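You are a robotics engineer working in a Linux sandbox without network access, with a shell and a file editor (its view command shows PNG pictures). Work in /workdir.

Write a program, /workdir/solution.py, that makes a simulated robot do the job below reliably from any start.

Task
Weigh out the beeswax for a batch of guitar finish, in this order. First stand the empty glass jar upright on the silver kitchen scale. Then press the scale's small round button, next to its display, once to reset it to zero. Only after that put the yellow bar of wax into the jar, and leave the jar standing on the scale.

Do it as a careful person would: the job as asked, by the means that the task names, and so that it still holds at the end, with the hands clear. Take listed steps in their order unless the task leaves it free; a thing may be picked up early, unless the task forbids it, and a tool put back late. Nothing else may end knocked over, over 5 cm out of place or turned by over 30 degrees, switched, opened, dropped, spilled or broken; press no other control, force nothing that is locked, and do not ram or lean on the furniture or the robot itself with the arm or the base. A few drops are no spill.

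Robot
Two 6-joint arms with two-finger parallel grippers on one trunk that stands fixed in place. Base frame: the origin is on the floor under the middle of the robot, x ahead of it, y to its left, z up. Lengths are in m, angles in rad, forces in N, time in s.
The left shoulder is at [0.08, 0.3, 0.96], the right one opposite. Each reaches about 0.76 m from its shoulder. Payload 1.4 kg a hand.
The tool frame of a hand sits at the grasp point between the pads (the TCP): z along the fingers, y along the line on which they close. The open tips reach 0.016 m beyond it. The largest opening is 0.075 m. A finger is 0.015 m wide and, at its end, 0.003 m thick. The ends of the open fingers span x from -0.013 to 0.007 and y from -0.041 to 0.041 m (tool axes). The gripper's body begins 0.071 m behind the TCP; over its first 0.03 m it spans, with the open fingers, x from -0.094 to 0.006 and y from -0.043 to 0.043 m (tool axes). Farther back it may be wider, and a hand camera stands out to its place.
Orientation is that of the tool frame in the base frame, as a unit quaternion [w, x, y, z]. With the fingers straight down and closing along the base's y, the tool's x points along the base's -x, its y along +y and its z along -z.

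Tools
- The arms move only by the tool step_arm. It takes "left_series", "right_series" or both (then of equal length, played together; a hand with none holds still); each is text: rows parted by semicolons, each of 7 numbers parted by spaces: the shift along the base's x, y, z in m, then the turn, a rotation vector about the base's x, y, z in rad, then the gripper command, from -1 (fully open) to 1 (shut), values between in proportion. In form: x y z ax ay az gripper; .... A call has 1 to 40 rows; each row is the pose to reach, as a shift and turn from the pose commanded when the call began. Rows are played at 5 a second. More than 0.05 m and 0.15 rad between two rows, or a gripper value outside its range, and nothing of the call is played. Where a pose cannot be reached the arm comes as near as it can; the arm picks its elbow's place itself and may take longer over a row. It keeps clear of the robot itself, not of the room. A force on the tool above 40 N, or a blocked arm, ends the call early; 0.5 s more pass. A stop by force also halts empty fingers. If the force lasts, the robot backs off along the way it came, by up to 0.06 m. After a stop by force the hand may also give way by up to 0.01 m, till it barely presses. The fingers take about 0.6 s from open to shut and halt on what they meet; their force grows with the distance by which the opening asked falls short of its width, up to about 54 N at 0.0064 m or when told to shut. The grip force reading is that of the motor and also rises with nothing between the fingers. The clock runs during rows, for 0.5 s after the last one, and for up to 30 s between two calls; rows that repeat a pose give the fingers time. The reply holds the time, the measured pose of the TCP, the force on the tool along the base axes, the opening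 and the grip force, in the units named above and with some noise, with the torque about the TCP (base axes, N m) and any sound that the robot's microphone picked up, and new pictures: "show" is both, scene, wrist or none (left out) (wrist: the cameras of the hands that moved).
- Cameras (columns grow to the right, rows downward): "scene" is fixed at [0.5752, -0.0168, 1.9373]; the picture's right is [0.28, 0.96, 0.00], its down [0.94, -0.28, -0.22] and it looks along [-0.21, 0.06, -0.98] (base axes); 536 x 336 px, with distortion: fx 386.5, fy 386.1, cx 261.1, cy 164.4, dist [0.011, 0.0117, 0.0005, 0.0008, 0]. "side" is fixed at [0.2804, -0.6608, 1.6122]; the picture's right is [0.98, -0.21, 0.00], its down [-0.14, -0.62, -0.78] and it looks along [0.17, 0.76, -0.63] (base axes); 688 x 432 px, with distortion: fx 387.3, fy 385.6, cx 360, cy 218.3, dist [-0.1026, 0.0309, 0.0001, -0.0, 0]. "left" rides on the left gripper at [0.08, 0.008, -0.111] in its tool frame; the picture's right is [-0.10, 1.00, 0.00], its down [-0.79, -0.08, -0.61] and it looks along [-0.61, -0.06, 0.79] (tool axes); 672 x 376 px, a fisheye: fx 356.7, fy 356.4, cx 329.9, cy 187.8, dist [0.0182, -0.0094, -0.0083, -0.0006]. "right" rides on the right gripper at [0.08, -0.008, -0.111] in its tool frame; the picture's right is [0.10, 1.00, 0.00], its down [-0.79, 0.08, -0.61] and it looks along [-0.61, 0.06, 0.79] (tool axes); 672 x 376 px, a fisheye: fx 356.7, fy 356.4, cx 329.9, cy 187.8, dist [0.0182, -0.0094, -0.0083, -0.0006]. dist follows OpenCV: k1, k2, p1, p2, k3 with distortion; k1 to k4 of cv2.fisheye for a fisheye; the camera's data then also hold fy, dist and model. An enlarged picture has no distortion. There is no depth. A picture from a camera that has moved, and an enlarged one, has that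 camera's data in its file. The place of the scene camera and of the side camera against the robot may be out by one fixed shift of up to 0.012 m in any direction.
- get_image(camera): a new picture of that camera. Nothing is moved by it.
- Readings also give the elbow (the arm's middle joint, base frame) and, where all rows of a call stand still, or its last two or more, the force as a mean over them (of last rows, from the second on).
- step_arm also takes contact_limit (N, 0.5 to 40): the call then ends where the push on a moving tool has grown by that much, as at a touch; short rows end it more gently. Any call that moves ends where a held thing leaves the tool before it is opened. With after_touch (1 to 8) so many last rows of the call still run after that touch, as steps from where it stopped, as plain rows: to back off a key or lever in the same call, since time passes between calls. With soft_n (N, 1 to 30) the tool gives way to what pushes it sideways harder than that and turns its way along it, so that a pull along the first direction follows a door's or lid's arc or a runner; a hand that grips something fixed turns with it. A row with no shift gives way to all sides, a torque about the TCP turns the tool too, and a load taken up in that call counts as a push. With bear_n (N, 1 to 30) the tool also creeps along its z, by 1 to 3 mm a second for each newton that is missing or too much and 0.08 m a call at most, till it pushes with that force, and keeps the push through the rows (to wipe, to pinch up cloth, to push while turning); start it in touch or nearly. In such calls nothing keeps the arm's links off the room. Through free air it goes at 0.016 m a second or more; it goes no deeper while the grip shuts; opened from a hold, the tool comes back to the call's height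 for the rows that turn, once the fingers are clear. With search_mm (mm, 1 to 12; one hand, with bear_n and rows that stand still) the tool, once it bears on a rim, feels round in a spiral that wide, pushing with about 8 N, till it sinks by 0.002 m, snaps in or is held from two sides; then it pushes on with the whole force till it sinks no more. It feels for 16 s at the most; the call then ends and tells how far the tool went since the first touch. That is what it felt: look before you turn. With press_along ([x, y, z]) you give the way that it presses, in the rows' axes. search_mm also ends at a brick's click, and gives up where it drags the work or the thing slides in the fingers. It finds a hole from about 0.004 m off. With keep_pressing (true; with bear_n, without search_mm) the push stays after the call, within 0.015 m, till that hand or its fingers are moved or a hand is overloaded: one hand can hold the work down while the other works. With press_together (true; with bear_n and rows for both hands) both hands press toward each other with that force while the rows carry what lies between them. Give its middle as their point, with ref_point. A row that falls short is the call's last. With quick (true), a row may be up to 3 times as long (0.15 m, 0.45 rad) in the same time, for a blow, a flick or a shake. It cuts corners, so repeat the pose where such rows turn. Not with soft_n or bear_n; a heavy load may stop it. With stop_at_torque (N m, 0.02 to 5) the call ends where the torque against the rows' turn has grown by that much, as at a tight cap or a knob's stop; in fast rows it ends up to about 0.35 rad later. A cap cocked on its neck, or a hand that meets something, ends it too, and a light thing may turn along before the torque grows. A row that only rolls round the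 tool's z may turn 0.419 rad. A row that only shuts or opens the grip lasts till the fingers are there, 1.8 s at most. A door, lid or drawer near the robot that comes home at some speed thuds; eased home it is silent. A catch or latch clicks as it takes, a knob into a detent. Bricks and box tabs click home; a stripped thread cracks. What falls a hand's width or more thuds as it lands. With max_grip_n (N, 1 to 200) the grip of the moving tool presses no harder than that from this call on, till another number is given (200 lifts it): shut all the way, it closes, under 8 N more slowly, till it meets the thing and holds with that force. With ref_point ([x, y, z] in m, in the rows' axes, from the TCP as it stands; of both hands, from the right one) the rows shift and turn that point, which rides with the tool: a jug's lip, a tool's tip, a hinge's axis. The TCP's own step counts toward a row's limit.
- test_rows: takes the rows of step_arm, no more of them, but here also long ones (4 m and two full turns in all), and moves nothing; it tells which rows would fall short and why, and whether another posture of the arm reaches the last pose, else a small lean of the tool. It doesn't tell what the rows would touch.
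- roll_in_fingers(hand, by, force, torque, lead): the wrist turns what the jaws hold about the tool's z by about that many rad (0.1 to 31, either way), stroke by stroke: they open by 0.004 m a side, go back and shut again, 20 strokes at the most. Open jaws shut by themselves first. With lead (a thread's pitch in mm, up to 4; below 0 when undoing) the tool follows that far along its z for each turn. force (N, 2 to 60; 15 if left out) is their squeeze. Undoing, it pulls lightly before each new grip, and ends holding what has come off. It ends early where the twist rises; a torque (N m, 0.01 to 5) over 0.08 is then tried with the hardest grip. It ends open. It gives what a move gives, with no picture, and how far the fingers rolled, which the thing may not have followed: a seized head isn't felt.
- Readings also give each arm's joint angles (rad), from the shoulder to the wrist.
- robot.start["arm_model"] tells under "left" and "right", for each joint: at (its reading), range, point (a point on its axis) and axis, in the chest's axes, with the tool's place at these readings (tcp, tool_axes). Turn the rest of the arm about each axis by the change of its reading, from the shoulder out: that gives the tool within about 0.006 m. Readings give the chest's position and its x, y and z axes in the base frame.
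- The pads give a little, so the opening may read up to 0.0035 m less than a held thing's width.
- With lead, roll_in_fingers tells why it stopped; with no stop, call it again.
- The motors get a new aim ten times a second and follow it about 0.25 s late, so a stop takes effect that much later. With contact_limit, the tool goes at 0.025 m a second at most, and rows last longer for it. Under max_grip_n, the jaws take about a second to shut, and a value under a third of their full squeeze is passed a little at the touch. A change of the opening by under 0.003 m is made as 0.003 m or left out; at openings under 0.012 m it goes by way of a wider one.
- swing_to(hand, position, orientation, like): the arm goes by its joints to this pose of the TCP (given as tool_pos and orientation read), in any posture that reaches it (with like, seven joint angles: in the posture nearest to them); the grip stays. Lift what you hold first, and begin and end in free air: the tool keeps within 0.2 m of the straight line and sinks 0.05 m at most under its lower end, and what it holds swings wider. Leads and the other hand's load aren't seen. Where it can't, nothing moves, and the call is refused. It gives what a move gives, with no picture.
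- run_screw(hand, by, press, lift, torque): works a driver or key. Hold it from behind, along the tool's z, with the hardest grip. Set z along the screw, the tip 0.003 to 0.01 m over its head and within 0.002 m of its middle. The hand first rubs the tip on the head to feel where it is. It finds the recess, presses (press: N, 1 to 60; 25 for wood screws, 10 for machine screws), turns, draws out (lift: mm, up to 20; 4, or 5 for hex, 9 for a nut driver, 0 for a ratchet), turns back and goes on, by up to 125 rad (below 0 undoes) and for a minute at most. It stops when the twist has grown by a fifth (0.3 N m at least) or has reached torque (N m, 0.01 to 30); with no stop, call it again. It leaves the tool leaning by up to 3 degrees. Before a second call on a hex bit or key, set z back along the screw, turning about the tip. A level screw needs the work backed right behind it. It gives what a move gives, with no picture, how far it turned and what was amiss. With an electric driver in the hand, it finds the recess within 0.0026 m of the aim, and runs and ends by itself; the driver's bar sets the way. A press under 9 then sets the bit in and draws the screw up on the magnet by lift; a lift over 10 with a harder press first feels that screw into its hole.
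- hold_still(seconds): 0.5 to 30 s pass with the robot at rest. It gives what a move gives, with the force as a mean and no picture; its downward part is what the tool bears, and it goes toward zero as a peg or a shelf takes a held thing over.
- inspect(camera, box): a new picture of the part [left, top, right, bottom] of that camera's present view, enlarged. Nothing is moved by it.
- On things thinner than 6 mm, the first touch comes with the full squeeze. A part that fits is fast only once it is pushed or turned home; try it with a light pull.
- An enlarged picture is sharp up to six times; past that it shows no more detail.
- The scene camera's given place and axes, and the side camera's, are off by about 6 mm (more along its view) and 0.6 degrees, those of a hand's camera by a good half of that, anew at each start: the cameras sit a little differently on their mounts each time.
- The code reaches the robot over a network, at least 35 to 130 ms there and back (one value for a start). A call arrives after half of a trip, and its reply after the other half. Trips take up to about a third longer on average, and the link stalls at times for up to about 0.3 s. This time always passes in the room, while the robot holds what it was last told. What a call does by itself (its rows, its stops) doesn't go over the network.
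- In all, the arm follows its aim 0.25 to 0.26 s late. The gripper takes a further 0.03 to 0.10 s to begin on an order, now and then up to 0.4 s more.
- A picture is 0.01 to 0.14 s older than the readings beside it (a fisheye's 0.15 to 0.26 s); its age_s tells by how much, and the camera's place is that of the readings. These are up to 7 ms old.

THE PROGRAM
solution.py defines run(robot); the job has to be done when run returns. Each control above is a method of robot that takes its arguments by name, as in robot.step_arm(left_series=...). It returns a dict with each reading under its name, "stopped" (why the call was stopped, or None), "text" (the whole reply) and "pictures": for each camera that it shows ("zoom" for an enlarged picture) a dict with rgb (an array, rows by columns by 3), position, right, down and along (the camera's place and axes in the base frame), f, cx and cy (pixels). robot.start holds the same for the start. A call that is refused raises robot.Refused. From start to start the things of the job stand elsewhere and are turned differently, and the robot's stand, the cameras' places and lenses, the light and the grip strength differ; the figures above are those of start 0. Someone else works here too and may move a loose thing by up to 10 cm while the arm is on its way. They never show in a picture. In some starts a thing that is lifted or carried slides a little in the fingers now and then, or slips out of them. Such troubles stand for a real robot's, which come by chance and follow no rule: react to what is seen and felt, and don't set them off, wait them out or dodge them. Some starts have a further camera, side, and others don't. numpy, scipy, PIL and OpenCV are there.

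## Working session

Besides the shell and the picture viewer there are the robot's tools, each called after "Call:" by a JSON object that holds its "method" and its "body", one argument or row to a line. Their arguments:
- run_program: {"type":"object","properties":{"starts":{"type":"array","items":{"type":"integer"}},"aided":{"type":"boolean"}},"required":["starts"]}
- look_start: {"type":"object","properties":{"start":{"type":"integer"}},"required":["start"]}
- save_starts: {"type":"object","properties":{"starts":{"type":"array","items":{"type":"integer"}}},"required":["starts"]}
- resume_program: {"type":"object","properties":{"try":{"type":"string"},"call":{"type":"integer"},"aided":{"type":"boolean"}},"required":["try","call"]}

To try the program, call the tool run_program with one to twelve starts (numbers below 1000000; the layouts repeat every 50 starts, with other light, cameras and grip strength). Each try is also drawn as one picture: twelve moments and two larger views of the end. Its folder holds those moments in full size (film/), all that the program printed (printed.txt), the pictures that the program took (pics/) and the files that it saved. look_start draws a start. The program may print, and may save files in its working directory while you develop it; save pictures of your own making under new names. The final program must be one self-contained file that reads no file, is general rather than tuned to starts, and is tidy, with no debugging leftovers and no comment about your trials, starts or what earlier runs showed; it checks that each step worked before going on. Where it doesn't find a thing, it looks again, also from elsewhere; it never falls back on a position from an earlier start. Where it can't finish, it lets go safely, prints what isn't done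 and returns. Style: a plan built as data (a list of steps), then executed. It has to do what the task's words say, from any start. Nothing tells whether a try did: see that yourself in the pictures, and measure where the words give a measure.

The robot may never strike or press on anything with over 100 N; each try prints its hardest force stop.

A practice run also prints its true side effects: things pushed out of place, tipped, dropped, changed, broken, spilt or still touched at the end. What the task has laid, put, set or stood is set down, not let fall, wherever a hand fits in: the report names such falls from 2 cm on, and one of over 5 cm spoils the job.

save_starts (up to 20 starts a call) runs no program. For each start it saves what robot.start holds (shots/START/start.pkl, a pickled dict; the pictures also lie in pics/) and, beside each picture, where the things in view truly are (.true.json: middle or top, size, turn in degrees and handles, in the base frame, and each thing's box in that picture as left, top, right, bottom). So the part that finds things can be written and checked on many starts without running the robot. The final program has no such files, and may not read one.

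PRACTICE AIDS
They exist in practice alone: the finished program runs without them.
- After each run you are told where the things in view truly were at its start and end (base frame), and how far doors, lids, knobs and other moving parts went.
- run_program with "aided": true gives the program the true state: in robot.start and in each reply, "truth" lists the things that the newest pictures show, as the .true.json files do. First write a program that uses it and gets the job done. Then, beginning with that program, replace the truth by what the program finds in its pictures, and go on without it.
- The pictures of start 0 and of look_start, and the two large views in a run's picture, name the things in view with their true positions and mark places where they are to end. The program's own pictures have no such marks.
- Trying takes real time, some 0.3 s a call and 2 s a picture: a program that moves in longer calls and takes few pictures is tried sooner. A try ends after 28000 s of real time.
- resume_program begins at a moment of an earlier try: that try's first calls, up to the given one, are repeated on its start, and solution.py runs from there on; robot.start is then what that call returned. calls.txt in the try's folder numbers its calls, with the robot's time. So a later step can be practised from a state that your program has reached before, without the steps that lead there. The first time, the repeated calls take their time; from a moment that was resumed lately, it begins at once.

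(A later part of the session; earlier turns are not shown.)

```bash
cd /workdir && cat dev/parts/40_find.py dev/parts/50_rig.py
```

```text
# ------------------------------------------------------------------------------ finding things
#
# Each finder takes views, a guessed pose and how far from it to search. It returns the pose that
# fits best, and whether the views clearly show the thing there.

NEAR, AROUND, WIDE = 0.015, 0.12, 0.22  # how far from a guess a look reaches
WAX_IN_JAR = turn(Y, np.pi / 2, (JAR_FLOOR + WAX_HALF[0]) * UP)


def ring(radius, count):
    """Points and tangents of a level circle."""
    out = level(np.arange(count) * 2 * np.pi / count)
    return radius * out, np.cross(UP, out)


def rectangle(half, corner, count):
    """Points and tangents of a level rectangle's sides, without its corners."""
    out, along = (np.repeat(v, count, 0) for v in ring(1, 4))
    half = np.append(half, 0)
    return out * half + along * (half - corner) * np.tile(np.linspace(-1, 1, count), 4)[:, None], along


def scale_edges(view, candidates, blur, count):
    """How clearly the plate, the display and the button show, for each (x, y, heading)."""
    parts = [rectangle(SCALE_HALF, SCALE_CORNER, 2 * count), rectangle(DISPLAY_HALF, 0.003, count),
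             ring(BUTTON_RADIUS, 2 * count)]
    places = [-0.001 * UP, DISPLAY_AT, BUTTON_AT - 0.0015 * UP]
    T = turn(UP, candidates[:, 2], candidates * (X + Y) + PLATE * UP)
    points = apply(T, np.vstack([part[0] + place for part, place in zip(parts, places)]))
    tangents = np.vstack([part[1] for part in parts]) @ axes_of(T).swapaxes(1, 2)
    facing = np.sum(np.cross(tangents, UP) * (view.eye - points), -1) > 0
    points[:, :8 * count, 2] -= PLATE_THICKNESS * facing[:, :8 * count]
    return view.edge_strength(points, tangents, blur, 0.05).mean(1)


def jar_edges(view, T, blur, count):
    """How clearly the rim, the foot and the sides of the jar show, for each pose."""
    out, along = ring(1, 4 * count)
    circles = [JAR_RADIUS * out + JAR_HEIGHT * UP, JAR_BORE * out + JAR_HEIGHT * UP,
               (JAR_RADIUS - 0.001) * out, (JAR_BORE - 0.0005) * out + JAR_FLOOR * UP]
    eye = apply(inv(T), view.eye)
    spread = np.arccos(JAR_RADIUS / np.maximum(norm(eye[:, :2], axis=1), JAR_RADIUS))
    rungs = np.outer(np.linspace(0.1, 0.9, 2 * count), JAR_HEIGHT * UP)
    sides = [JAR_RADIUS * level(heading_of(eye) + s * spread)[:, None] + rungs for s in (-1, 1)]
    points = np.concatenate([apply(T, part) for part in circles + sides], 1)
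    tangents = np.vstack([along] * 4 + [UP] * 4 * count) @ axes_of(T).swapaxes(1, 2)
    return view.edge_strength(points, tangents, blur, 0.015).mean(1)


def fit_edges(views, edges, candidates, steps, near, coarse):
    """Refine the best few candidates from a coarse blur (in m) to a fine one.

    Also gives how clearly the best one shows in its two best views.
    """
    def by_view(c, blur, count):
        return [edges(view, c, blur * view.density(near), count) for view in views]

    def score(blur, count):
        return lambda c: np.mean(by_view(c, blur, count), 0)

    starts = peaks(score(coarse, 3), candidates, 8, 4 * coarse)
    best = max((climb(score(0.0015, 6), start, steps, 2) for start in starts), key=lambda fit: fit[1])[0]
    best = climb(score(0.0005, 12), best, np.divide(steps, 3), 3)[0]
    note("edges", best, [round(float(v[0]), 2) for v in by_view(best[None], 0.0005, 12)])
    return best, np.sort(by_view(best[None], 0.0005, 12), axis=0)[-2:].mean()


def unmoved(xy, guess):
    """A fit right where the thing was expected needs less proof, as a hand may hide much of it."""
    return norm(xy - guess[:2, 3]) < 0.007


def find_scale(views, guess, reach, floor):
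    def fit(candidates):
        return fit_edges(views, scale_edges, candidates, [0.003, 0.003, 0.03], place_of(guess), 0.005)

    changes = grid(span(reach, 0.012), span(reach, 0.012), span(np.pi if reach > NEAR else 0.3, 0.15))
    fits = [fit([*guess[:2, 3], heading_of(guess[:, 0])] + changes)]
    if reach > NEAR:
        fits.append(fit(fits[0][0] + [np.pi * UP]))  # the plate's outline is the same back to front
    (x, y, heading), clarity = max(fits, key=lambda result: result[1])
    return turn(UP, heading, (x, y, PLATE)), clarity > (0.25 if unmoved([x, y], guess) else 0.38)


def find_jar(views, guess, reach, floor):
    def standing(xy):
        return shift(np.column_stack([xy, floor(xy)]))

    candidates = guess[:2, 3] + grid(span(reach, 0.004), span(reach, 0.004))
    best, clarity = fit_edges(views, lambda view, xy, *detail: jar_edges(view, standing(xy), *detail),
                              candidates, [0.002, 0.002], place_of(guess), 0.002)
    return standing(best[None])[0], clarity > (0.16 if unmoved(best, guess) else 0.3)


def yellow(view):
    red, green, blue = np.moveaxis(blurred(view.rgb, 1), 2, 0) + 8
    return (green ** 2 > 1.2 * red * blue) & (green > 1.4 * blue) & (red > 0.9 * green) & (red > 40)


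def wax_outlines(views, near, reach):
    """For each view that shows a yellow patch near a point: the rays along the patch's outline."""
    outlines = []
    for view in views:
        patches = cv2.findContours(np.uint8(yellow(view)), cv2.RETR_EXTERNAL, cv2.CHAIN_APPROX_NONE)[0]
        density = view.density(near)
        patches = [p for p in patches if cv2.contourArea(p) > (0.015 * density) ** 2
                   and norm(p[:, 0] - view.project(near), axis=1).min() < (1.5 * reach + 0.03) * density]
        if patches:
            outline = max(patches, key=cv2.contourArea)
            outlines.append((view.eye, view.rays(outline[np.linspace(0, len(outline) - 1, 80).astype(int)])))
    return outlines


def fit_wax(outlines, guess, play, axes=np.eye(3)):
    """The bar's pose whose sides the outline rays graze; rays that hit it may be a finger's outline.

    `play` tells how freely it may shift along and turn about the axes. Also gives the misfit, and
    the share of grazing rays in the best view.
    """
    def moved(x):
        return nudged(guess, np.append(axes @ x[:3], axes @ x[3:]))

    def gaps(x):
        T = moved(x)
        points = [eye + rays[:, None] * (rays @ (place_of(T) - eye) + span(0.044, 0.002)[:, None]).T[..., None]
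                  for eye, rays in outlines]
        return box_distance(apply(inv(T), np.array(points)), WAX_HALF, WAX_ROUNDING).min(-1)

    def residuals(x, tolerance):
        gap = gaps(x).reshape(-1, 1)
        return np.concatenate([soften(gap, tolerance), 3 * soften(np.maximum(gap, 0), 0.006), x / play])

    x = np.zeros(6)
    for tolerance in (0.004, 0.0008):
        fit = least_squares(residuals, x, args=(tolerance,), x_scale=[0.003] * 3 + [0.1] * 3, ftol=1e-3, max_nfev=20)
        x = fit.x
    grazing = np.abs(gaps(x)) < [[0.001 + 0.0015 * norm(eye - place_of(guess))] for eye, _ in outlines]
    return moved(x), fit.cost, grazing.mean(1).max()


def lying(axis, heading, xy, floor):
    """Poses of the bar at rest with one of its axes upright."""
    axes = np.roll(np.eye(3), axis + 1, 1)
    return turn(UP, heading, np.column_stack([xy, floor(xy) + WAX_HALF[axis]])) @ pose(axes, (0, 0, 0))


def find_wax(views, guess, reach, floor):
    outlines = wax_outlines(views, place_of(guess), reach)
    if not outlines:
        return guess, False
    eye, rays = max(outlines, key=lambda o: norm(o[1].std(0)) * norm(o[0] - place_of(guess)))
    xy = land(eye, rays.mean(0)[None], BENCH + 0.02)[:, :2]
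    starts = np.vstack([lying(axis, np.arange(3) * np.pi / 3, xy, floor) for axis in range(3)])
    for play, needed in (([1, 1, 1e-5, 1e-4, 1e-4, 9], 0.7), ([1, 1, 0.005, 0.3, 0.3, 9], 0.85)):
        T, cost, share = min((fit_wax(outlines, start, play) for start in starts), key=lambda fit: fit[1])
        note("wax", place_of(T), cost, share, len(outlines))
        if share > needed:
            alike = [T] + [T @ turn(axis, np.pi) for axis in np.eye(3)]
            return max(alike, key=lambda T: np.sum(axes_of(T) * axes_of(guess))), True
    return T, False


def follow_jar(views, guess, tool):
    """The pose of the jar in a hand, where it may have slid down or swung about the pinch."""
    def score(blur, count):
        def rate(moves):
            T = nudged(guess, np.pad(moves, ((0, 0), (0, 1))))
            return np.mean([jar_edges(view, T, blur * view.density(place_of(tool)), count) for view in views], 0)
        return rate

    slide, swing = grid(span(0.016, 0.002), span(0.6, 0.04)).T
    moves = difference(guess, tool @ turn(Y, swing) @ inv(tool) @ guess @ shift(np.outer(slide, UP)))[:, :5]
    fits = []
    for best in (np.zeros(5), moves[score(0.0015, 6)(moves).argmax()]):
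        for blur, steps in ((0.0015, [0.002] * 3 + [0.02] * 2), (0.0005, [0.001] * 3 + [0.01] * 2)):
            best, clarity = climb(score(blur, 12), best, steps, 2)
        fits.append((best, clarity - 2 * norm(best[:3])))
    best, clarity = max(fits, key=lambda fit: fit[1])
    note("follow jar", best, clarity)
    return nudged(guess, np.append(best, 0)), clarity > 0.15


def follow_wax(views, guess, tool):
    """The pose of the bar in a hand, where it can only slide and swing between the jaws."""
    outlines = wax_outlines(views, place_of(guess), 0)
    if not outlines:
        return guess, False
    T, _, share = fit_wax(outlines, guess, [0.001, 0.0005, 0.001, 0.004, 0.025, 0.004], axes_of(tool))
    note("follow wax", difference(guess, T), 0, share, len(outlines))
    return T, share > 0.4


def wax_shows_in(views, jar):
    """Whether a yellow patch lies in the lower part of the jar as seen from two sides."""
    inside = place_of(jar @ WAX_IN_JAR)
    misses = [norm(np.cross(inside - eye, unit(rays.mean(0)))) for eye, rays in wax_outlines(views, inside, 0)]
    note("inside", np.array(misses))
    return np.sum(np.less(misses, 0.018)) >= 2


def read_display(view, scale):
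    """The number on the display with "#" for each sign that isn't a zero, or None if it's illegible."""
    step = 0.0004
    grey = view.unfold(view.rgb.mean(2), apply(scale, DISPLAY_AT + [0.018, 0.036, 0]),
                       -step * scale[:3, 1], -step * scale[:3, 0], (180, 90))
    grey = blurred(grey, 0.7)
    ink, paper = np.percentile(grey[25:65, 40:140], [4, 70])
    contours, nesting = cv2.findContours(np.uint8(grey < (ink + paper) / 2), cv2.RETR_CCOMP, cv2.CHAIN_APPROX_SIMPLE)
    if paper - ink < 25 or not contours:
        return None
    left, _, width, height = np.transpose([cv2.boundingRect(contour) for contour in contours]) * step
    around = nesting[0, :, 3]
    signs = np.flatnonzero((around < 0) & (np.abs(width - 0.01) < 0.003) & (np.abs(height - 0.015) < 0.003))
    signs = signs[left[signs].argsort()]
    if len(signs) < 2 or abs(left[signs[0]] + (left + width)[signs[-1]] - 180 * step) > 0.007:
        return None
    return "".join("0" if (height[around == k] > 0.009).any() else "#" for k in signs[:-1])


# ------------------------------------------------------------------------------ the robot

BRISK, CALM, GENTLE = (0.035, 0.1), (0.02, 0.07), (0.006, 0.04)  # shift and turn per row
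LEAD_LOW, LEAD_HIGH = np.array([-0.012] * 3 + [-0.07] * 3), np.array([0.012, 0.012, 0.04] + [0.07] * 3)
GRIP_FORCE = 35


def straight(A, B, count):
    return nudged(A, np.outer(np.linspace(0, 1, count), difference(A, B)))


def sizes(steps):
    """The lengths of the shift and of the turn in pose differences."""
    return norm(np.reshape(steps, (*np.shape(steps)[:-1], 2, 3)), axis=-1)


def paced(hand, joints, pace):
    """Rows of joint angles along a path, as far apart as the pace allows."""
    def spread(path, marks, count):
        return np.column_stack([np.interp(np.linspace(0, marks[-1], count), marks, q) for q in path.T])

    dense = spread(joints, np.arange(len(joints)), 200)
    tools = frames(hand, dense)[-1]
    rows = np.append(0, np.cumsum((sizes(difference(tools[:-1], tools[1:])) / pace).max(1) + 1e-6))
    return spread(dense, rows, int(rows[-1]) + 2)[1:]


def shortfall(reply):
    """Why a move fell short, if it did. An arm that only sags under a load is said to have the wrong posture."""
    return "; ".join(why for key, why in reply.items() if "out of reach" in key and "this posture" not in why)


class Rig:
    """The arms and cameras, addressed by their true poses."""

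    def __init__(self, robot):
        self.robot, self.reply, self.cameras = robot, robot.start, robot.start["pictures"]
        self.ordered = {hand: self._read(hand) for hand in SIDE}
        self.driven = dict(self.ordered)  # the joint angles behind the gears' backlash
        self.lead = {hand: np.zeros(6) for hand in SIDE}  # how far orders must go beyond the aim
        self.jaws = {hand: self.opening(hand) for hand in SIDE}
        self.sounds = ""
        self.model = Calibration({hand: inv(read_pose(self.reply, hand)) @ given_pose(self.cameras[hand])
                                  for hand in SIDE})

    def _read(self, hand):
        return solve(hand, read_pose(self.reply, hand))[0]

    def at(self, hand):
        return self.model.true_pose(hand, self.driven[hand])

    def opening(self, hand):
        return self.reply[f"{hand}_grip_width"]

    def _series(self, hand, joints):
        tools = frames(hand, joints)[-1]
        rows = difference(frames(hand, self.ordered[hand])[-1], tools)
        grip = np.clip(1 - 2 * self.jaws[hand] / OPEN, -1, 1)
        return ";".join(" ".join(f"{v:.5f}" for v in [*row, grip]) for row in rows)

    def play(self, orders, **options):
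        """Play rows of joint angles, for one hand or both."""
        length = max(map(len, orders.values()))
        for numbers in np.array_split(np.arange(length), (length + 39) // 40):
            parts = {hand: np.take(rows, numbers, 0, mode="clip") for hand, rows in orders.items()}
            series = {f"{hand}_series": self._series(hand, part) for hand, part in parts.items()}
            self.reply = self.robot.step_arm(**series, **options)
            note("call", self.reply, orders, options)
            self.sounds += self.reply.get("heard", "")
            trouble = self.reply["stopped"] or shortfall(self.reply)
            for hand in SIDE:
                read = self._read(hand)
                self.driven[hand] = np.clip(self.driven[hand], read - BACKLASH, read + BACKLASH)
                if hand in parts:
                    self.ordered[hand] = read if trouble else parts[hand][-1]
            if trouble:
                raise Setback(f"a move ended early ({trouble})")

    def follow(self, paths, pace):
        """Move one hand or both through true poses."""
        orders = {}
        for hand, path in paths.items():
            joints = np.clip(self.model.joints(hand, nudged(path, self.lead[hand]))[0], JOINT_LOW, JOINT_HIGH)
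            orders[hand] = paced(hand, np.vstack([self.ordered[hand], joints]), pace)
        self.play(orders)

    def settle(self, hand, goal, within):
        """Order more and more until the soft joints have got there; the height may be off by twice as much."""
        before = self.lead[hand]
        for _ in range(6):
            left = difference(self.at(hand), goal)
            note("settle", left * ([1000] * 3 + [57.3] * 3))
            if (sizes(left / [1, 1, 2, 15, 15, 15]) < within).all():
                break
            self.lead[hand] = np.clip(self.lead[hand] + 0.6 * left, before + LEAD_LOW, before + LEAD_HIGH)
            self.follow({hand: goal[None]}, GENTLE)

    def pause(self, *hands, rows=2, **options):
        self.play({hand: [self.ordered[hand]] * rows for hand in hands}, **options)

    def set_jaws(self, hand, opening):
        self.jaws[hand] = opening
        self.pause(hand, rows=4, max_grip_n=GRIP_FORCE)

    def enlarge(self, camera, box):
        picture = self.robot.inspect(camera=camera, box=[int(v) for v in box])["pictures"]["zoom"]
        return Shot(camera, picture, self.driven.get(camera))

    def close_ups(self, point, radius, cameras):
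        """Enlarged shots of what lies around a point, from those cameras that face it."""
        shots = []
        for camera in cameras:
            lens = self.cameras[camera]
            seen = apply(inv(self.model.camera_pose(camera, lens, self.driven.get(camera))), point)
            angle = np.arctan2(norm(seen[:2]), seen[2])
            out = angle if lens.get("model") == "fisheye" else np.tan(angle)
            out *= 1 + lens.get("dist", [0])[0] * out ** 2
            middle = lens["f"] * out * unit(seen[:2]) + [lens["cx"], lens["cy"]]
            half = lens["f"] * np.arctan2(radius, norm(seen) if camera in SIDE else seen[2])
            low, high = np.maximum(middle - half, 0), np.minimum(middle + half, np.shape(lens["rgb"])[1::-1])
            if angle < 1.1 and (high - low > 0.7 * half).all():
                shots.append(self.enlarge(camera, [*low, *high]))
        return shots

    def views(self, point, radius):
        shots = self.close_ups(point, radius, self.cameras)
        note("shots", shots)
        return [self.model.view(shot) for shot in shots]
```

```bash
cd /workdir && cat dev/parts/60_plan.py
```

```text
# ------------------------------------------------------------------------------ planning

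LEAST_ROOM, LEAST_GAP, TRAVEL_GAP = 0.05, 0.0025, 0.014

# Ways to take a thing, as tool poses in its frame: where to close, and how it then sits in the jaws.
Grasps = namedtuple("Grasps", "takes holds costs width opening")
# Poses to put a thing in, the height at which it is brought there, and how much the jaws then open.
Goals = namedtuple("Goals", "poses costs hover release")
Carry = namedtuple("Carry", "cost hand take hold width opening")


def hand_shape(opening):
    """Balls (middles in the tool frame, radii) that cover the fingers, the gripper and its camera."""
    parts = [(finger_corners(side, opening, np.linspace(0, 0.068, 14)), 0.0) for side in (-1, 1)]
    parts += [(grid([-0.075, -0.045, -0.012], [-0.03, 0.03], [-0.078]), 0.028),
              (grid([-0.044], [0], [-0.12, -0.17]), 0.045), (grid([0.01, 0.05, 0.089], [0], [-0.122]), 0.022)]
    return np.vstack([p for p, _ in parts]), np.concatenate([np.full(len(p), r) for p, r in parts])


def scale_distance(points):
    return box_distance(points + 0.02 * UP, np.append(SCALE_HALF, 0.02))


def jar_distance(points):
    section = np.stack([norm(points[..., :2], axis=-1) - JAR_BORE, points[..., 2]], -1)
    half = np.array([JAR_RADIUS - JAR_BORE, JAR_HEIGHT]) / 2
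    return box_distance(section - half, half)


def wax_distance(points):
    return box_distance(points, WAX_HALF - 0.0005)


Thing = namedtuple("Thing", "find follow haunts middle radius distance surface")
THINGS = {
    "scale": Thing(find_scale, None, (0, -0.25, 0.25), np.zeros(3), 0.14, scale_distance, None),
    "jar": Thing(find_jar, follow_jar, (0.25, 0, -0.25), JAR_HEIGHT / 2 * UP, 0.07, jar_distance,
                 np.vstack([ring(JAR_RADIUS, 12)[0] + z * UP for z in (0, JAR_HEIGHT)])),
    "wax": Thing(find_wax, follow_wax, (-0.25, 0, 0.25), np.zeros(3), 0.05, wax_distance,
                 grid(span(1, 0.125), [-1, 0, 1], [-1, 1]) * (WAX_HALF - 0.001)),
}


class Scene:
    """Where the things were last seen, and what the arms can do among them."""

    def __init__(self, model, bench_spots):
        self.model, self.poses = model, {}
        outline = cv2.convexHull(np.float32(bench_spots))
        spots = grid(np.arange(0.3, 0.62, 0.025), span(0.45, 0.025))
        inside = np.array([cv2.pointPolygonTest(outline, tuple(spot), True) for spot in spots])
        safe = (inside > 0.02) & (norm(spots[:, None] - bench_spots, axis=2).min(1) < 0.05)
        self.spots, self.spot_room = spots[safe], inside[safe]

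    def floor(self, xy):
        """The height of what a thing would stand on."""
        points = np.column_stack([xy, np.full(len(xy), BENCH)])
        on_scale = "scale" in self.poses and scale_distance(apply(inv(self.poses["scale"]), points)) < 0
        return np.where(on_scale, PLATE, points[:, 2])

    def jar_on_scale(self, within=SCALE_HALF - JAR_RADIUS):
        offset = apply(inv(self.poses["scale"]), place_of(self.poses["jar"]))
        return (np.abs(offset[:2]) < within).all()

    def nearest_hand(self, name):
        return min(SIDE, key=lambda hand: norm(shoulder(hand) - place_of(self.poses[name])))

    def wax_on_end(self):
        return abs(self.poses["wax"][2, 0]) > 0.9

    def distance(self, points, without):
        """From points to the nearest thing, leaving one out."""
        return np.min([THINGS[name].distance(apply(inv(T), points))
                       for name, T in self.poses.items() if name != without], 0, initial=1)

    def gap(self, tools, shape, without=None):
        points = apply(tools, shape[0])
        return (np.minimum(self.distance(points, without), points[..., 2] - BENCH) - shape[1]).min(-1)

    def strain(self, hand, tools, opening, without=None):
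        """How awkward tool poses are: infinite where they're out of reach or would touch something."""
        room, cost = self.model.joints(hand, tools)[1], np.full(len(tools), np.inf)
        fits = room > LEAST_ROOM
        gap = np.maximum(self.gap(tools[fits], hand_shape(opening), without), 1e-6)
        cost[fits] = np.where(gap > LEAST_GAP, 0.04 / room[fits] + 0.002 / gap, np.inf)
        return cost

    def free_spots(self, name):
        """Places on the bench to put a thing for a while, with a cost for being cramped."""
        apart = self.distance(np.column_stack([self.spots, np.full(len(self.spots), PLATE)]), name)
        free = apart > 0.055
        return self.spots[free], 0.04 / self.spot_room[free] + 0.04 / apart[free]

    def best_pair(self, hand, name, holds, costs, width, goals):
        """The cheapest (cost, hold's number, goal's number) for putting a thing down."""
        totals, best = np.add.outer(costs, goals.costs, dtype=np.float32), (np.inf, 0, 0)
        order = np.flatnonzero(np.isfinite(totals))
        order = order[totals.flat[order].argsort()]
        for first in range(0, len(order), 3000):
            i, j = np.unravel_index(order[first:first + 3000], totals.shape)
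            if totals[i[0], j[0]] >= best[0] - 0.3:
                break
            cost = totals[i, j] + self.strain(hand, goals.poses[j] @ holds[i], min(width + goals.release, OPEN), name)
            best = min(best, (cost.min(), i[cost.argmin()], j[cost.argmin()]))
        return best

    def best_carry(self, name):
        """The best way to take a thing so that it can go to the first possible choice of goals."""
        families = MOVES[name].grasps(self.poses[name])
        for goals in MOVES[name].goals(self):
            carries = []
            for hand, grasps in itertools.product(SIDE, families):
                tools = self.poses[name] @ grasps.takes.reshape(-1, 4, 4)
                costs = grasps.costs + self.strain(hand, tools, grasps.opening).reshape(grasps.costs.shape)
                cost, i, _ = self.best_pair(hand, name, grasps.holds, costs.min(1), grasps.width, goals)
                carries.append(Carry(cost, hand, grasps.takes[i, costs[i].argmin()], grasps.holds[i], *grasps[3:]))
            carry = min(carries, key=lambda c: c.cost)
            if np.isfinite(carry.cost):
                return carry
        raise Setback(f"no hand can reach the {name} where it is")

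    def rise(self, hand, T, height):
        """A path straight up from a pose. Where reach runs out, it bends toward the shoulder."""
        pivot, share = place_of(T), np.linspace(0, 1, 13)
        axis = unit(np.cross(place_of(T) - shoulder(hand), UP))
        paths = [turn(axis, lean * share, pivot) @ shift(np.outer(share, height * UP) - pivot) @ T
                 for lean in np.arange(0, 0.7, 0.03)]
        return max(paths, key=lambda path: min(self.model.joints(hand, path[3:])[1].min(), 0.8 * LEAST_ROOM))

    def route(self, hand, start, goal, shape, without):
        """A clear path between two poses: straight if possible, else in an arch."""
        (a, b), room = self.model.joints(hand, np.array([start, goal]))
        share = np.linspace(0, 1, 41)[:, None]
        across, arch = a + (b - a) * (1 - np.cos(np.pi * share)) / 2, np.sin(np.pi * share) * np.eye(6)[1]
        paths = [straight(start, goal, 41)]
        paths += [self.model.true_pose(hand, across - lift * arch) for lift in (0, 0.05, 0.1, 0.2, 0.3, 0.45, 0.6)]
        gaps = [min(self.gap(path[2:-2], shape, without).min(), TRAVEL_GAP)
                if self.model.joints(hand, path)[1].min() > min(0.02, *room - 0.01) else -1 for path in paths]
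        note("route", 1000 * np.array(gaps))
        if max(gaps) < LEAST_GAP:
            raise Setback("the way is blocked")
        return paths[np.argmax(gaps)][1:]


def jar_grasps(jar):
    """Pinches of the wall, with the part of the fingers that crosses the rim centred on the jar."""
    heading, side, lean = grid(np.arange(0, 2 * np.pi, 0.35), [-1, 1], np.arange(0.3, 1.26, 0.05)).T
    back, front = np.tan(lean), np.tan(0.73 - lean)
    tip = 0.011 * (np.cos(lean) - np.sin(lean) * front)
    depth = np.maximum((0.028 - tip) / (back + front), 0.013)
    corner = np.column_stack([(depth * (back - front) - tip) / 2, side * JAR_BORE, JAR_HEIGHT - depth])
    holds = turn(UP, heading) @ aim(corner, 0, lean) @ shift(-TIP)
    return [Grasps(holds[:, None], holds, (lean ** 4)[:, None], 0.006, 0.03)]


def jar_goals(scene):
    """Near the middle of the plate; failing that, on the bench where the other hand can take over."""
    def standing(places, costs):
        number, heading = grid(np.arange(len(places)), np.arange(24)).T
        return Goals(turn(UP, heading * np.pi / 12, places[number]), costs[number], PLATE + 0.018, 0.02)

    offsets = grid(span(0.021, 0.007), span(0.021, 0.007), [0])
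    offsets = offsets[norm(offsets, axis=1) < 0.023]
    plate = apply(scene.poses["scale"], offsets)
    filler, taker = (shoulder(scene.nearest_hand(name)) for name in ("wax", "scale"))
    stretch = np.maximum(norm((plate - filler)[:, :2], axis=1) - 0.53, 0)
    spots, cramped = scene.free_spots("jar")
    spots = np.column_stack([spots, scene.floor(spots)])
    return [standing(plate, (norm(offsets, axis=1) / 0.02) ** 2 + (stretch / 0.04) ** 2),
            standing(spots, cramped + 30 * np.maximum(norm(spots - taker, axis=1), 0.5))]


def wax_grasps(wax):
    """Pinches of the bar from above, across either level axis; the jaws may close a little askew."""
    upright = np.abs(wax[2, :3]).argmax()
    up, families = np.eye(3)[upright] * np.sign(wax[2, upright]), []
    for axis in sorted({0, 1, 2} - {upright}):
        axes = np.column_stack([np.cross(np.eye(3)[axis], up), np.eye(3)[axis], up])
        half = WAX_HALF @ np.abs(axes)
        depths = [0.012, 0.016] if upright == 0 else [0.016, 0.021]
        heading, lean, along, depth = grid([0, np.pi], span(1.12, 0.08), span(1, 0.5) * (half[0] - 0.01), depths).T
        tip = np.column_stack([along, 0 * along, half[2] - depth + 0.0055 * np.abs(np.sin(lean))])
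        opening = min(2 * half[1] + 0.028, OPEN)
        skews = span(0.42, 0.14) if axis > 0 else np.zeros(1)
        takes = np.stack([pose(axes, (0, 0, 0)) @ turn(UP, heading) @ aim(tip, skew, lean) @ shift(-TIP * UP)
                          for skew in skews], 1)
        costs = (along / 0.02) ** 2 + 0.02 / depth + [4, 0.5, 0][axis]
        families.append(Grasps(takes, takes[:, len(skews) // 2], np.add.outer(costs, (skews / 0.16) ** 2),
                               2 * half[1], opening))
    return families


def wax_goals(scene):
    """On end in the jar; failing that, on end on the bench; failing that, flat within easy reach."""
    def either_way_up(poses, costs, *rest):
        return Goals(np.vstack([poses, poses @ turn(Y, np.pi)]), np.tile(costs, 2), *rest)

    spots, cramped = scene.free_spots("wax")
    number, step = grid(np.arange(len(spots)), np.arange(36)).T
    xy, heading = spots[number], step * np.pi / 18
    hand = scene.nearest_hand("wax")
    out = xy - shoulder(hand)[:2]
    facing = heading + np.pi * (np.cos(heading - heading_of(out)) < 0)

    on_end = lying(0, heading, xy, scene.floor)
    retake = scene.strain(hand, aim(place_of(on_end) + 0.035 * UP, facing, 0.95), 0.05, "wax")
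    flat = lying(2, heading, xy, scene.floor)
    unhandy = 10 * np.abs(norm(out, axis=1) - 0.42) + 8 * np.sin(heading - heading_of(out)) ** 2
    choices = [either_way_up(on_end, cramped[number] + retake, BENCH + WAX_HALF[0] + 0.025, 0.024),
               either_way_up(flat, cramped[number] + unhandy, BENCH + WAX_HALF[2] + 0.035, 0.024)]

    if scene.wax_on_end() and scene.jar_on_scale():
        heading, aside, fall = grid(span(np.pi, np.pi / 18), span(0.006, 0.003), np.arange(0.001, 0.04, 0.003)).T
        inside = lying(0, heading, scene.poses["jar"][:2, 3] + aside[:, None] * level(heading)[:, :2],
                       lambda _: PLATE + JAR_FLOOR + fall)
        choices.insert(0, either_way_up(inside, (aside / 0.008) ** 2 + 150 * fall + 2 * (fall > 0.017),
                                        PLATE + JAR_HEIGHT + WAX_HALF[0] + 0.02, 0.007))
    return choices


Move = namedtuple("Move", "grasps goals target")
MOVES = {"jar": Move(jar_grasps, jar_goals, "scale"), "wax": Move(wax_grasps, wax_goals, "jar")}


def button_press(scene):
    """The hand that gets at the button best, and its pose in the scale's frame as it touches."""
    heading, lean = grid(span(np.pi, 0.2), np.arange(0.3, 1.0, 0.05)).T
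    presses = aim(BUTTON_AT - 0.002 * level(heading), heading, lean) @ shift(-TIP)
    costs = {hand: scene.strain(hand, shift(0.02 * UP) @ scene.poses["scale"] @ presses, 0) + lean / 2
             + scene.strain(hand, shift(0.002 * UP) @ scene.poses["scale"] @ presses, 0) for hand in SIDE}
    hand = min(SIDE, key=lambda h: costs[h].min())
    if np.isinf(costs[hand].min()):
        raise Setback("no hand can reach the button")
    return hand, presses[costs[hand].argmin()]
```

```bash
cd /workdir && cat dev/parts/70_job.py
```

```text
# ------------------------------------------------------------------------------ the job

# Tool poses of the left hand as (x, y, z, heading, lean, roll); the right hand mirrors them.
ASIDE = (0.20, 0.42, 1.08, 0.7, 0.35, 0.0)
WATCHING = (0.26, 0.28, 1.17, -0.35, 0.8, 0.0)
SURVEY = [(0.36, 0.21, 1.11, -1.2, 0.8, -1.5), (0.49, 0.32, 1.10, -0.8, 1.0, -1.4),
          (0.52, 0.23, 1.10, -0.5, 0.9, -1.4), (0.45, 0.18, 1.08, -0.4, 0.45, 0.0),
          (0.40, 0.20, 1.09, 0.8, 0.9, 0.6), (0.50, 0.20, 1.09, 0.6, 0.9, 0.7),
          (0.33, 0.26, 1.13, 0.2, 0.8, 1.5), (0.52, 0.34, 1.11, -0.5, 0.7, 1.4),
          (0.50, 0.31, 1.13, -0.7, 0.9, 1.2), (0.36, 0.28, 1.08, -0.3, 0.55, 0.0), WATCHING]
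ABOVE_ALL = 1.08

Load = namedtuple("Load", "hand name hold width")
# Where the load is to go, the hand's path up from there, and how wide the jaws then open.
WayDown = namedtuple("WayDown", "goal path opening")


def stance(hand, x, y, z, heading, lean, roll):
    return aim((x, SIDE[hand] * y, z), SIDE[hand] * heading, lean, SIDE[hand] * roll)


class Job:
    """What the robot knows about the job, and the actions that the plan is made of."""

    def __init__(self, robot):
        self.rig, self.scene, self.load = Rig(robot), None, None
        self.pressed = self.tared = self.filled = False

    # -- looking

    def spot(self, name, guess, reach):
        """Look for a thing within reach of a guess, and note its pose if it clearly shows."""
        thing = THINGS[name]
        views = self.rig.views(apply(guess, thing.middle), thing.radius + reach)
        T, clear = thing.find(views, guess, reach, self.scene.floor) if views else (guess, False)
        note("spot", name, guess, reach, T, clear)
        if clear and reach > NEAR:
            return self.spot(name, T, NEAR)
        if clear:
            self.scene.poses[name] = T
        return clear

    def glance(self, name):
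        """Look for a thing where it was last seen, and around there."""
        return any(self.spot(name, self.scene.poses[name], reach) for reach in (NEAR, AROUND))

    def in_place(self, name):
        """Whether a thing is still where it was seen. If it doesn't show, the hands get out of the way."""
        before = self.scene.poses[name]
        if not self.glance(name):
            self.withdraw()
            raise Setback(f"the {name} doesn't show")
        return (sizes(difference(before, self.scene.poses[name])) < (0.008, 0.15)).all()

    def confirm(self, name):
        if not self.in_place(name):
            raise Setback(f"the {name} has been moved")

    def display(self):
        """What most cameras read on the display; empty if none can."""
        scale = self.scene.poses["scale"]
        views = self.rig.views(apply(scale, DISPLAY_AT), 0.05)
        readings = Counter(filter(None, (read_display(view, scale) for view in views)))
        note("display", scale, readings)
        return max(readings, key=readings.get, default="")

    def take_stock(self):
        """Look at all things again and read the display. What doesn't show is forgotten."""
        poses = self.scene.poses
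        for name in THINGS:
            if name in poses and not self.glance(name):
                del poses[name]
        jar = poses.get("jar")
        self.filled = jar is not None and wax_shows_in(self.rig.views(place_of(jar @ WAX_IN_JAR), 0.06), jar)
        if self.filled:
            poses["wax"] = jar @ WAX_IN_JAR
        elif self.pressed and "scale" in poses:
            reading = self.display()
            self.tared = len(reading) < 3 and (self.tared or reading == "0" or "click" in self.rig.sounds)

    def holding(self):
        return self.load is not None and abs(self.rig.opening(self.load.hand) - self.load.width) < 0.004

    def check_load(self):
        """Make sure that the load is still held, and measure how it sits. Returns its pose."""
        hand, name, hold, _ = self.load
        if not self.holding():
            raise Setback(f"the {name} isn't between the fingers")
        thing, tool = THINGS[name], self.rig.at(hand)
        expected = tool @ inv(hold)
        T, clear = thing.follow(self.rig.views(apply(expected, thing.middle), thing.radius + 0.01), expected, tool)
        note("held", name, expected, tool, T, clear)
        if clear:
            self.load = self.load._replace(hold=inv(T) @ tool)
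        return T if clear else expected

    # -- moving

    def take_stance(self, numbers):
        self.rig.follow({hand: stance(hand, *numbers)[None] for hand in SIDE}, BRISK)
        self.rig.pause(*SIDE)

    def travel(self, hand, goal, within=0.003):
        points, radii = hand_shape(self.load.width if self.load else self.rig.jaws[hand])
        if self.load:
            points = np.vstack([points, apply(inv(self.load.hold), THINGS[self.load.name].surface)])
            radii = np.pad(radii, (0, len(points) - len(radii)))
        path = self.scene.route(hand, self.rig.at(hand), goal, (points, radii), self.load and self.load.name)
        self.rig.follow({hand: path}, CALM if self.load else BRISK)
        self.rig.settle(hand, goal, within)

    def descend(self, hand, path):
        """Go down a path that `Scene.rise` gave, in stages. Tells whether the hand got to its foot."""
        parts = np.array_split(path[-2::-1], min(int(np.ptp(path[:, 2, 3]) / 0.021) + 1, 4))
        for part in parts:
            self.rig.follow({hand: part}, GENTLE)
            self.rig.settle(hand, part[-1], 0.0013 if part is parts[-1] else 0.002)
            off = place_of(self.rig.at(hand)) - place_of(part[-1])
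            if norm(off[:2]) > 0.005 or off[2] > 0.008:
                return False
        return True

    def pick(self, name):
        rig, scene = self.rig, self.scene
        _, hand, take, hold, width, rig.jaws[hand] = carry = scene.best_carry(name)
        note("carry", carry)
        for height in (0.09, 0.04):
            self.travel(hand, scene.rise(hand, scene.poses[name] @ take, height)[-1])
            self.confirm(name)
        if not self.descend(hand, scene.rise(hand, scene.poses[name] @ take, 0.04)):
            raise Setback("something is in the fingers' way")
        self.load = Load(hand, name, hold, width)
        rig.set_jaws(hand, 0)
        if not self.holding():
            self.release(max(rig.opening(hand), width) + 0.02)
            raise Setback(f"the fingers missed the {name}")
        path = scene.rise(hand, rig.at(hand), 0.036)
        rig.follow({hand: path}, GENTLE)
        rig.settle(hand, path[-1], 0.003)

    def way_back(self):
        """The way down to where the load was taken from."""
        hand, name, hold, width = self.load
        goal = self.scene.poses[name]
        return WayDown(goal, self.scene.rise(hand, goal @ hold, 0.03), width + 0.02)

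    def way_down(self):
        """The best way down for the load as it now sits. It may be let go a little tilted or a little high."""
        hand, name, hold, width = self.load
        tilts = span(0.1, 0.05)
        holds = turn(hold[:3, 1], tilts) @ hold
        for goals, above in itertools.product(MOVES[name].goals(self.scene), (0, 0.004)):
            detour = np.sqrt(sizes(difference(self.rig.at(hand) @ inv(hold), goals.poses))) @ (2.5, 0.5)
            goals = goals._replace(poses=shift(above * UP) @ goals.poses, costs=goals.costs + detour)
            cost, i, j = self.scene.best_pair(hand, name, holds, (tilts / 0.03) ** 2, width, goals)
            if np.isfinite(cost):
                goal = goals.poses[j]
                note("goal", goal, round(float(cost), 1), float(tilts[i]))
                path = self.scene.rise(hand, goal @ holds[i], goals.hover - goal[2, 3])
                return WayDown(goal, path, width + goals.release)
        return self.way_back()

    def put(self):
        rig, (hand, name, *_) = self.rig, self.load
        for round_ in range(5):
            self.check_load()
            goal, path, opening = self.way_down()
            arrived = round_ and (sizes(difference(rig.at(hand), path[-1])) < (0.012, 0.2)).all()
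            self.travel(hand, path[-1])
            if self.in_place(MOVES[name].target) and arrived:
                break
        try:
            self.descend(hand, path)
            if self.check_load()[2, 3] > goal[2, 3] + 0.007:
                raise Setback(f"the {name} won't go all the way down")
        except Setback:
            rig.follow({hand: path[path[:, 2, 3] >= min(rig.at(hand)[2, 3], path[-1, 2, 3])]}, GENTLE)
            raise
        self.release(opening)

    def release(self, opening):
        hand, name, hold, _ = self.load
        self.scene.poses[name], self.load = self.rig.at(hand) @ inv(hold), None
        self.rig.set_jaws(hand, opening)
        self.rig.lead[hand] = np.zeros(6)

    def withdraw(self):
        """Put whatever is still held back where it was taken from, and draw the hands back."""
        rig = self.rig
        if self.load:
            hand, back = self.load.hand, self.way_back()
            if rig.opening(hand) > 0.001:
                self.travel(hand, back.path[-1])
                self.descend(hand, back.path)
            self.release(back.opening)
        for hand in SIDE:
            here, home = rig.at(hand), stance(hand, *WATCHING)
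            if norm(place_of(home) - place_of(here)) > 0.03:
                rig.follow({hand: self.scene.rise(hand, here, max(ABOVE_ALL - here[2, 3], 0))}, GENTLE)
                self.travel(hand, home, 0.01)
                rig.pause(hand)

    def recover(self):
        """After an attempt: unless a load is still held, get the hands clear and see how things stand."""
        if self.scene and not self.holding():
            self.withdraw()
            self.take_stock()

    # -- the plan's actions

    def survey(self):
        rig, shots = self.rig, []
        rig.follow({hand: shift([max(1.03 - rig.at(hand)[2, 3], 0) * UP]) @ rig.at(hand) for hand in SIDE}, BRISK)
        self.take_stance(ASIDE)
        for camera in sorted(set(rig.cameras) - set(SIDE)):
            for point in grid([0.48, 0.78], [-0.25, 0.05, 0.35], [BENCH]):
                shots += rig.close_ups(point, 0.17, [camera])
        for numbers in SURVEY:
            self.take_stance(numbers)
            shots += [rig.enlarge(hand, [115, 0, 555, 300]) for hand in SIDE]
        note("shots", shots)
        rig.model, bench_spots = calibrate(shots, rig.model.mounts)
        note("model", dict(rig.model.errors), rig.model.mounts, bench_spots)
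        self.scene = Scene(rig.model, bench_spots)

    def search(self):
        """Look all over the bench for the things that are missing, if need be from several viewpoints."""
        for numbers in (WATCHING, SURVEY[-2], SURVEY[4], ASIDE):
            self.take_stance(numbers)
            if all(any(self.spot(name, shift((0.55, y, BENCH)), WIDE) for y in THINGS[name].haunts)
                   for name in self.missing()):
                return
        raise Setback(f"the {self.missing()[0]} is nowhere to be seen")

    def move(self, name):
        """Take a thing one stage nearer to its place. A load that is still held goes first."""
        if not self.load:
            self.pick(name)
        self.put()

    def press_button(self):
        """One stroke with the shut fingertips: deeper and deeper until the click, and a little beyond."""
        rig, scene = self.rig, self.scene
        hand, press = button_press(scene)
        rig.jaws[hand] = 0
        self.travel(hand, scene.rise(hand, scene.poses["scale"] @ press, 0.035)[-1])
        self.confirm("jar")
        self.confirm("scale")
        touch = scene.poses["scale"] @ press
        if not self.descend(hand, scene.rise(hand, shift(0.011 * UP) @ touch, 0.024)):
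            raise Setback("something is in the fingers' way")
        self.pressed, rig.sounds = True, ""
        for depth in np.arange(0.007, 0.04, 0.007):
            rig.follow({hand: shift([-depth * UP]) @ touch}, GENTLE)
            note("press", depth, difference(touch, rig.at(hand)))
            if "click" in rig.sounds:
                rig.follow({hand: shift([-(depth + 0.005) * UP] * 2) @ touch}, GENTLE)
                break
        rig.follow({hand: shift([0.015 * UP]) @ touch}, CALM)

    # -- the plan's checks

    def calibrated(self):
        return self.scene is not None

    def missing(self):
        return [name for name in THINGS if name not in self.scene.poses]

    def all_found(self):
        return not self.missing()

    def jar_placed(self):
        """In the middle of the plate or, once that is zeroed, anywhere on it where it can be filled."""
        scene = self.scene
        handy = norm(place_of(scene.poses["jar"]) - shoulder(scene.nearest_hand("wax"))) < 0.63
        return scene.jar_on_scale() if self.filled or self.tared and handy else scene.jar_on_scale(within=0.03)

    def zeroed(self):
        return self.tared

    def wax_on_end(self):
        return self.scene.wax_on_end()

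    def wax_in_jar(self):
        return self.filled


Step = namedtuple("Step", "name act done attempts")
PLAN = [
    Step("calibrate the arms and cameras", Job.survey, Job.calibrated, 2),
    Step("find the scale, the jar and the wax", Job.search, Job.all_found, 4),
    Step("stand the jar on the scale", lambda job: job.move("jar"), Job.jar_placed, 7),
    Step("zero the scale", Job.press_button, Job.zeroed, 3),
    Step("stand the wax on end", lambda job: job.move("wax"), Job.wax_on_end, 9),
    Step("lower the wax into the jar", lambda job: job.move("wax"), Job.wax_in_jar, 7),
]


def run(robot):
    """Keep working on the first step of the plan whose result doesn't show."""
    def attempt(name, action):
        try:
            action(job)
        except (Setback, robot.Refused) as why:
            print(f"Setback ({name}): {why}")
            note("setback", str(why))
            return False
        return True

    job, tries = Job(robot), Counter()
    while left := list(itertools.dropwhile(lambda step: step.done(job), PLAN)):
        step = left[0]
        if tries[step] == step.attempts:
            if job.calibrated():
                attempt("let go", Job.withdraw)
            print("Not done:", "; ".join(step.name for step in left))
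            return
        tries[step] += 1
        note("step", step.name)
        attempt(step.name, step.act)
        any(attempt("draw back", Job.recover) for _ in range(3))
    print("Done: the jar stands on the zeroed scale, with the wax in it.")
```

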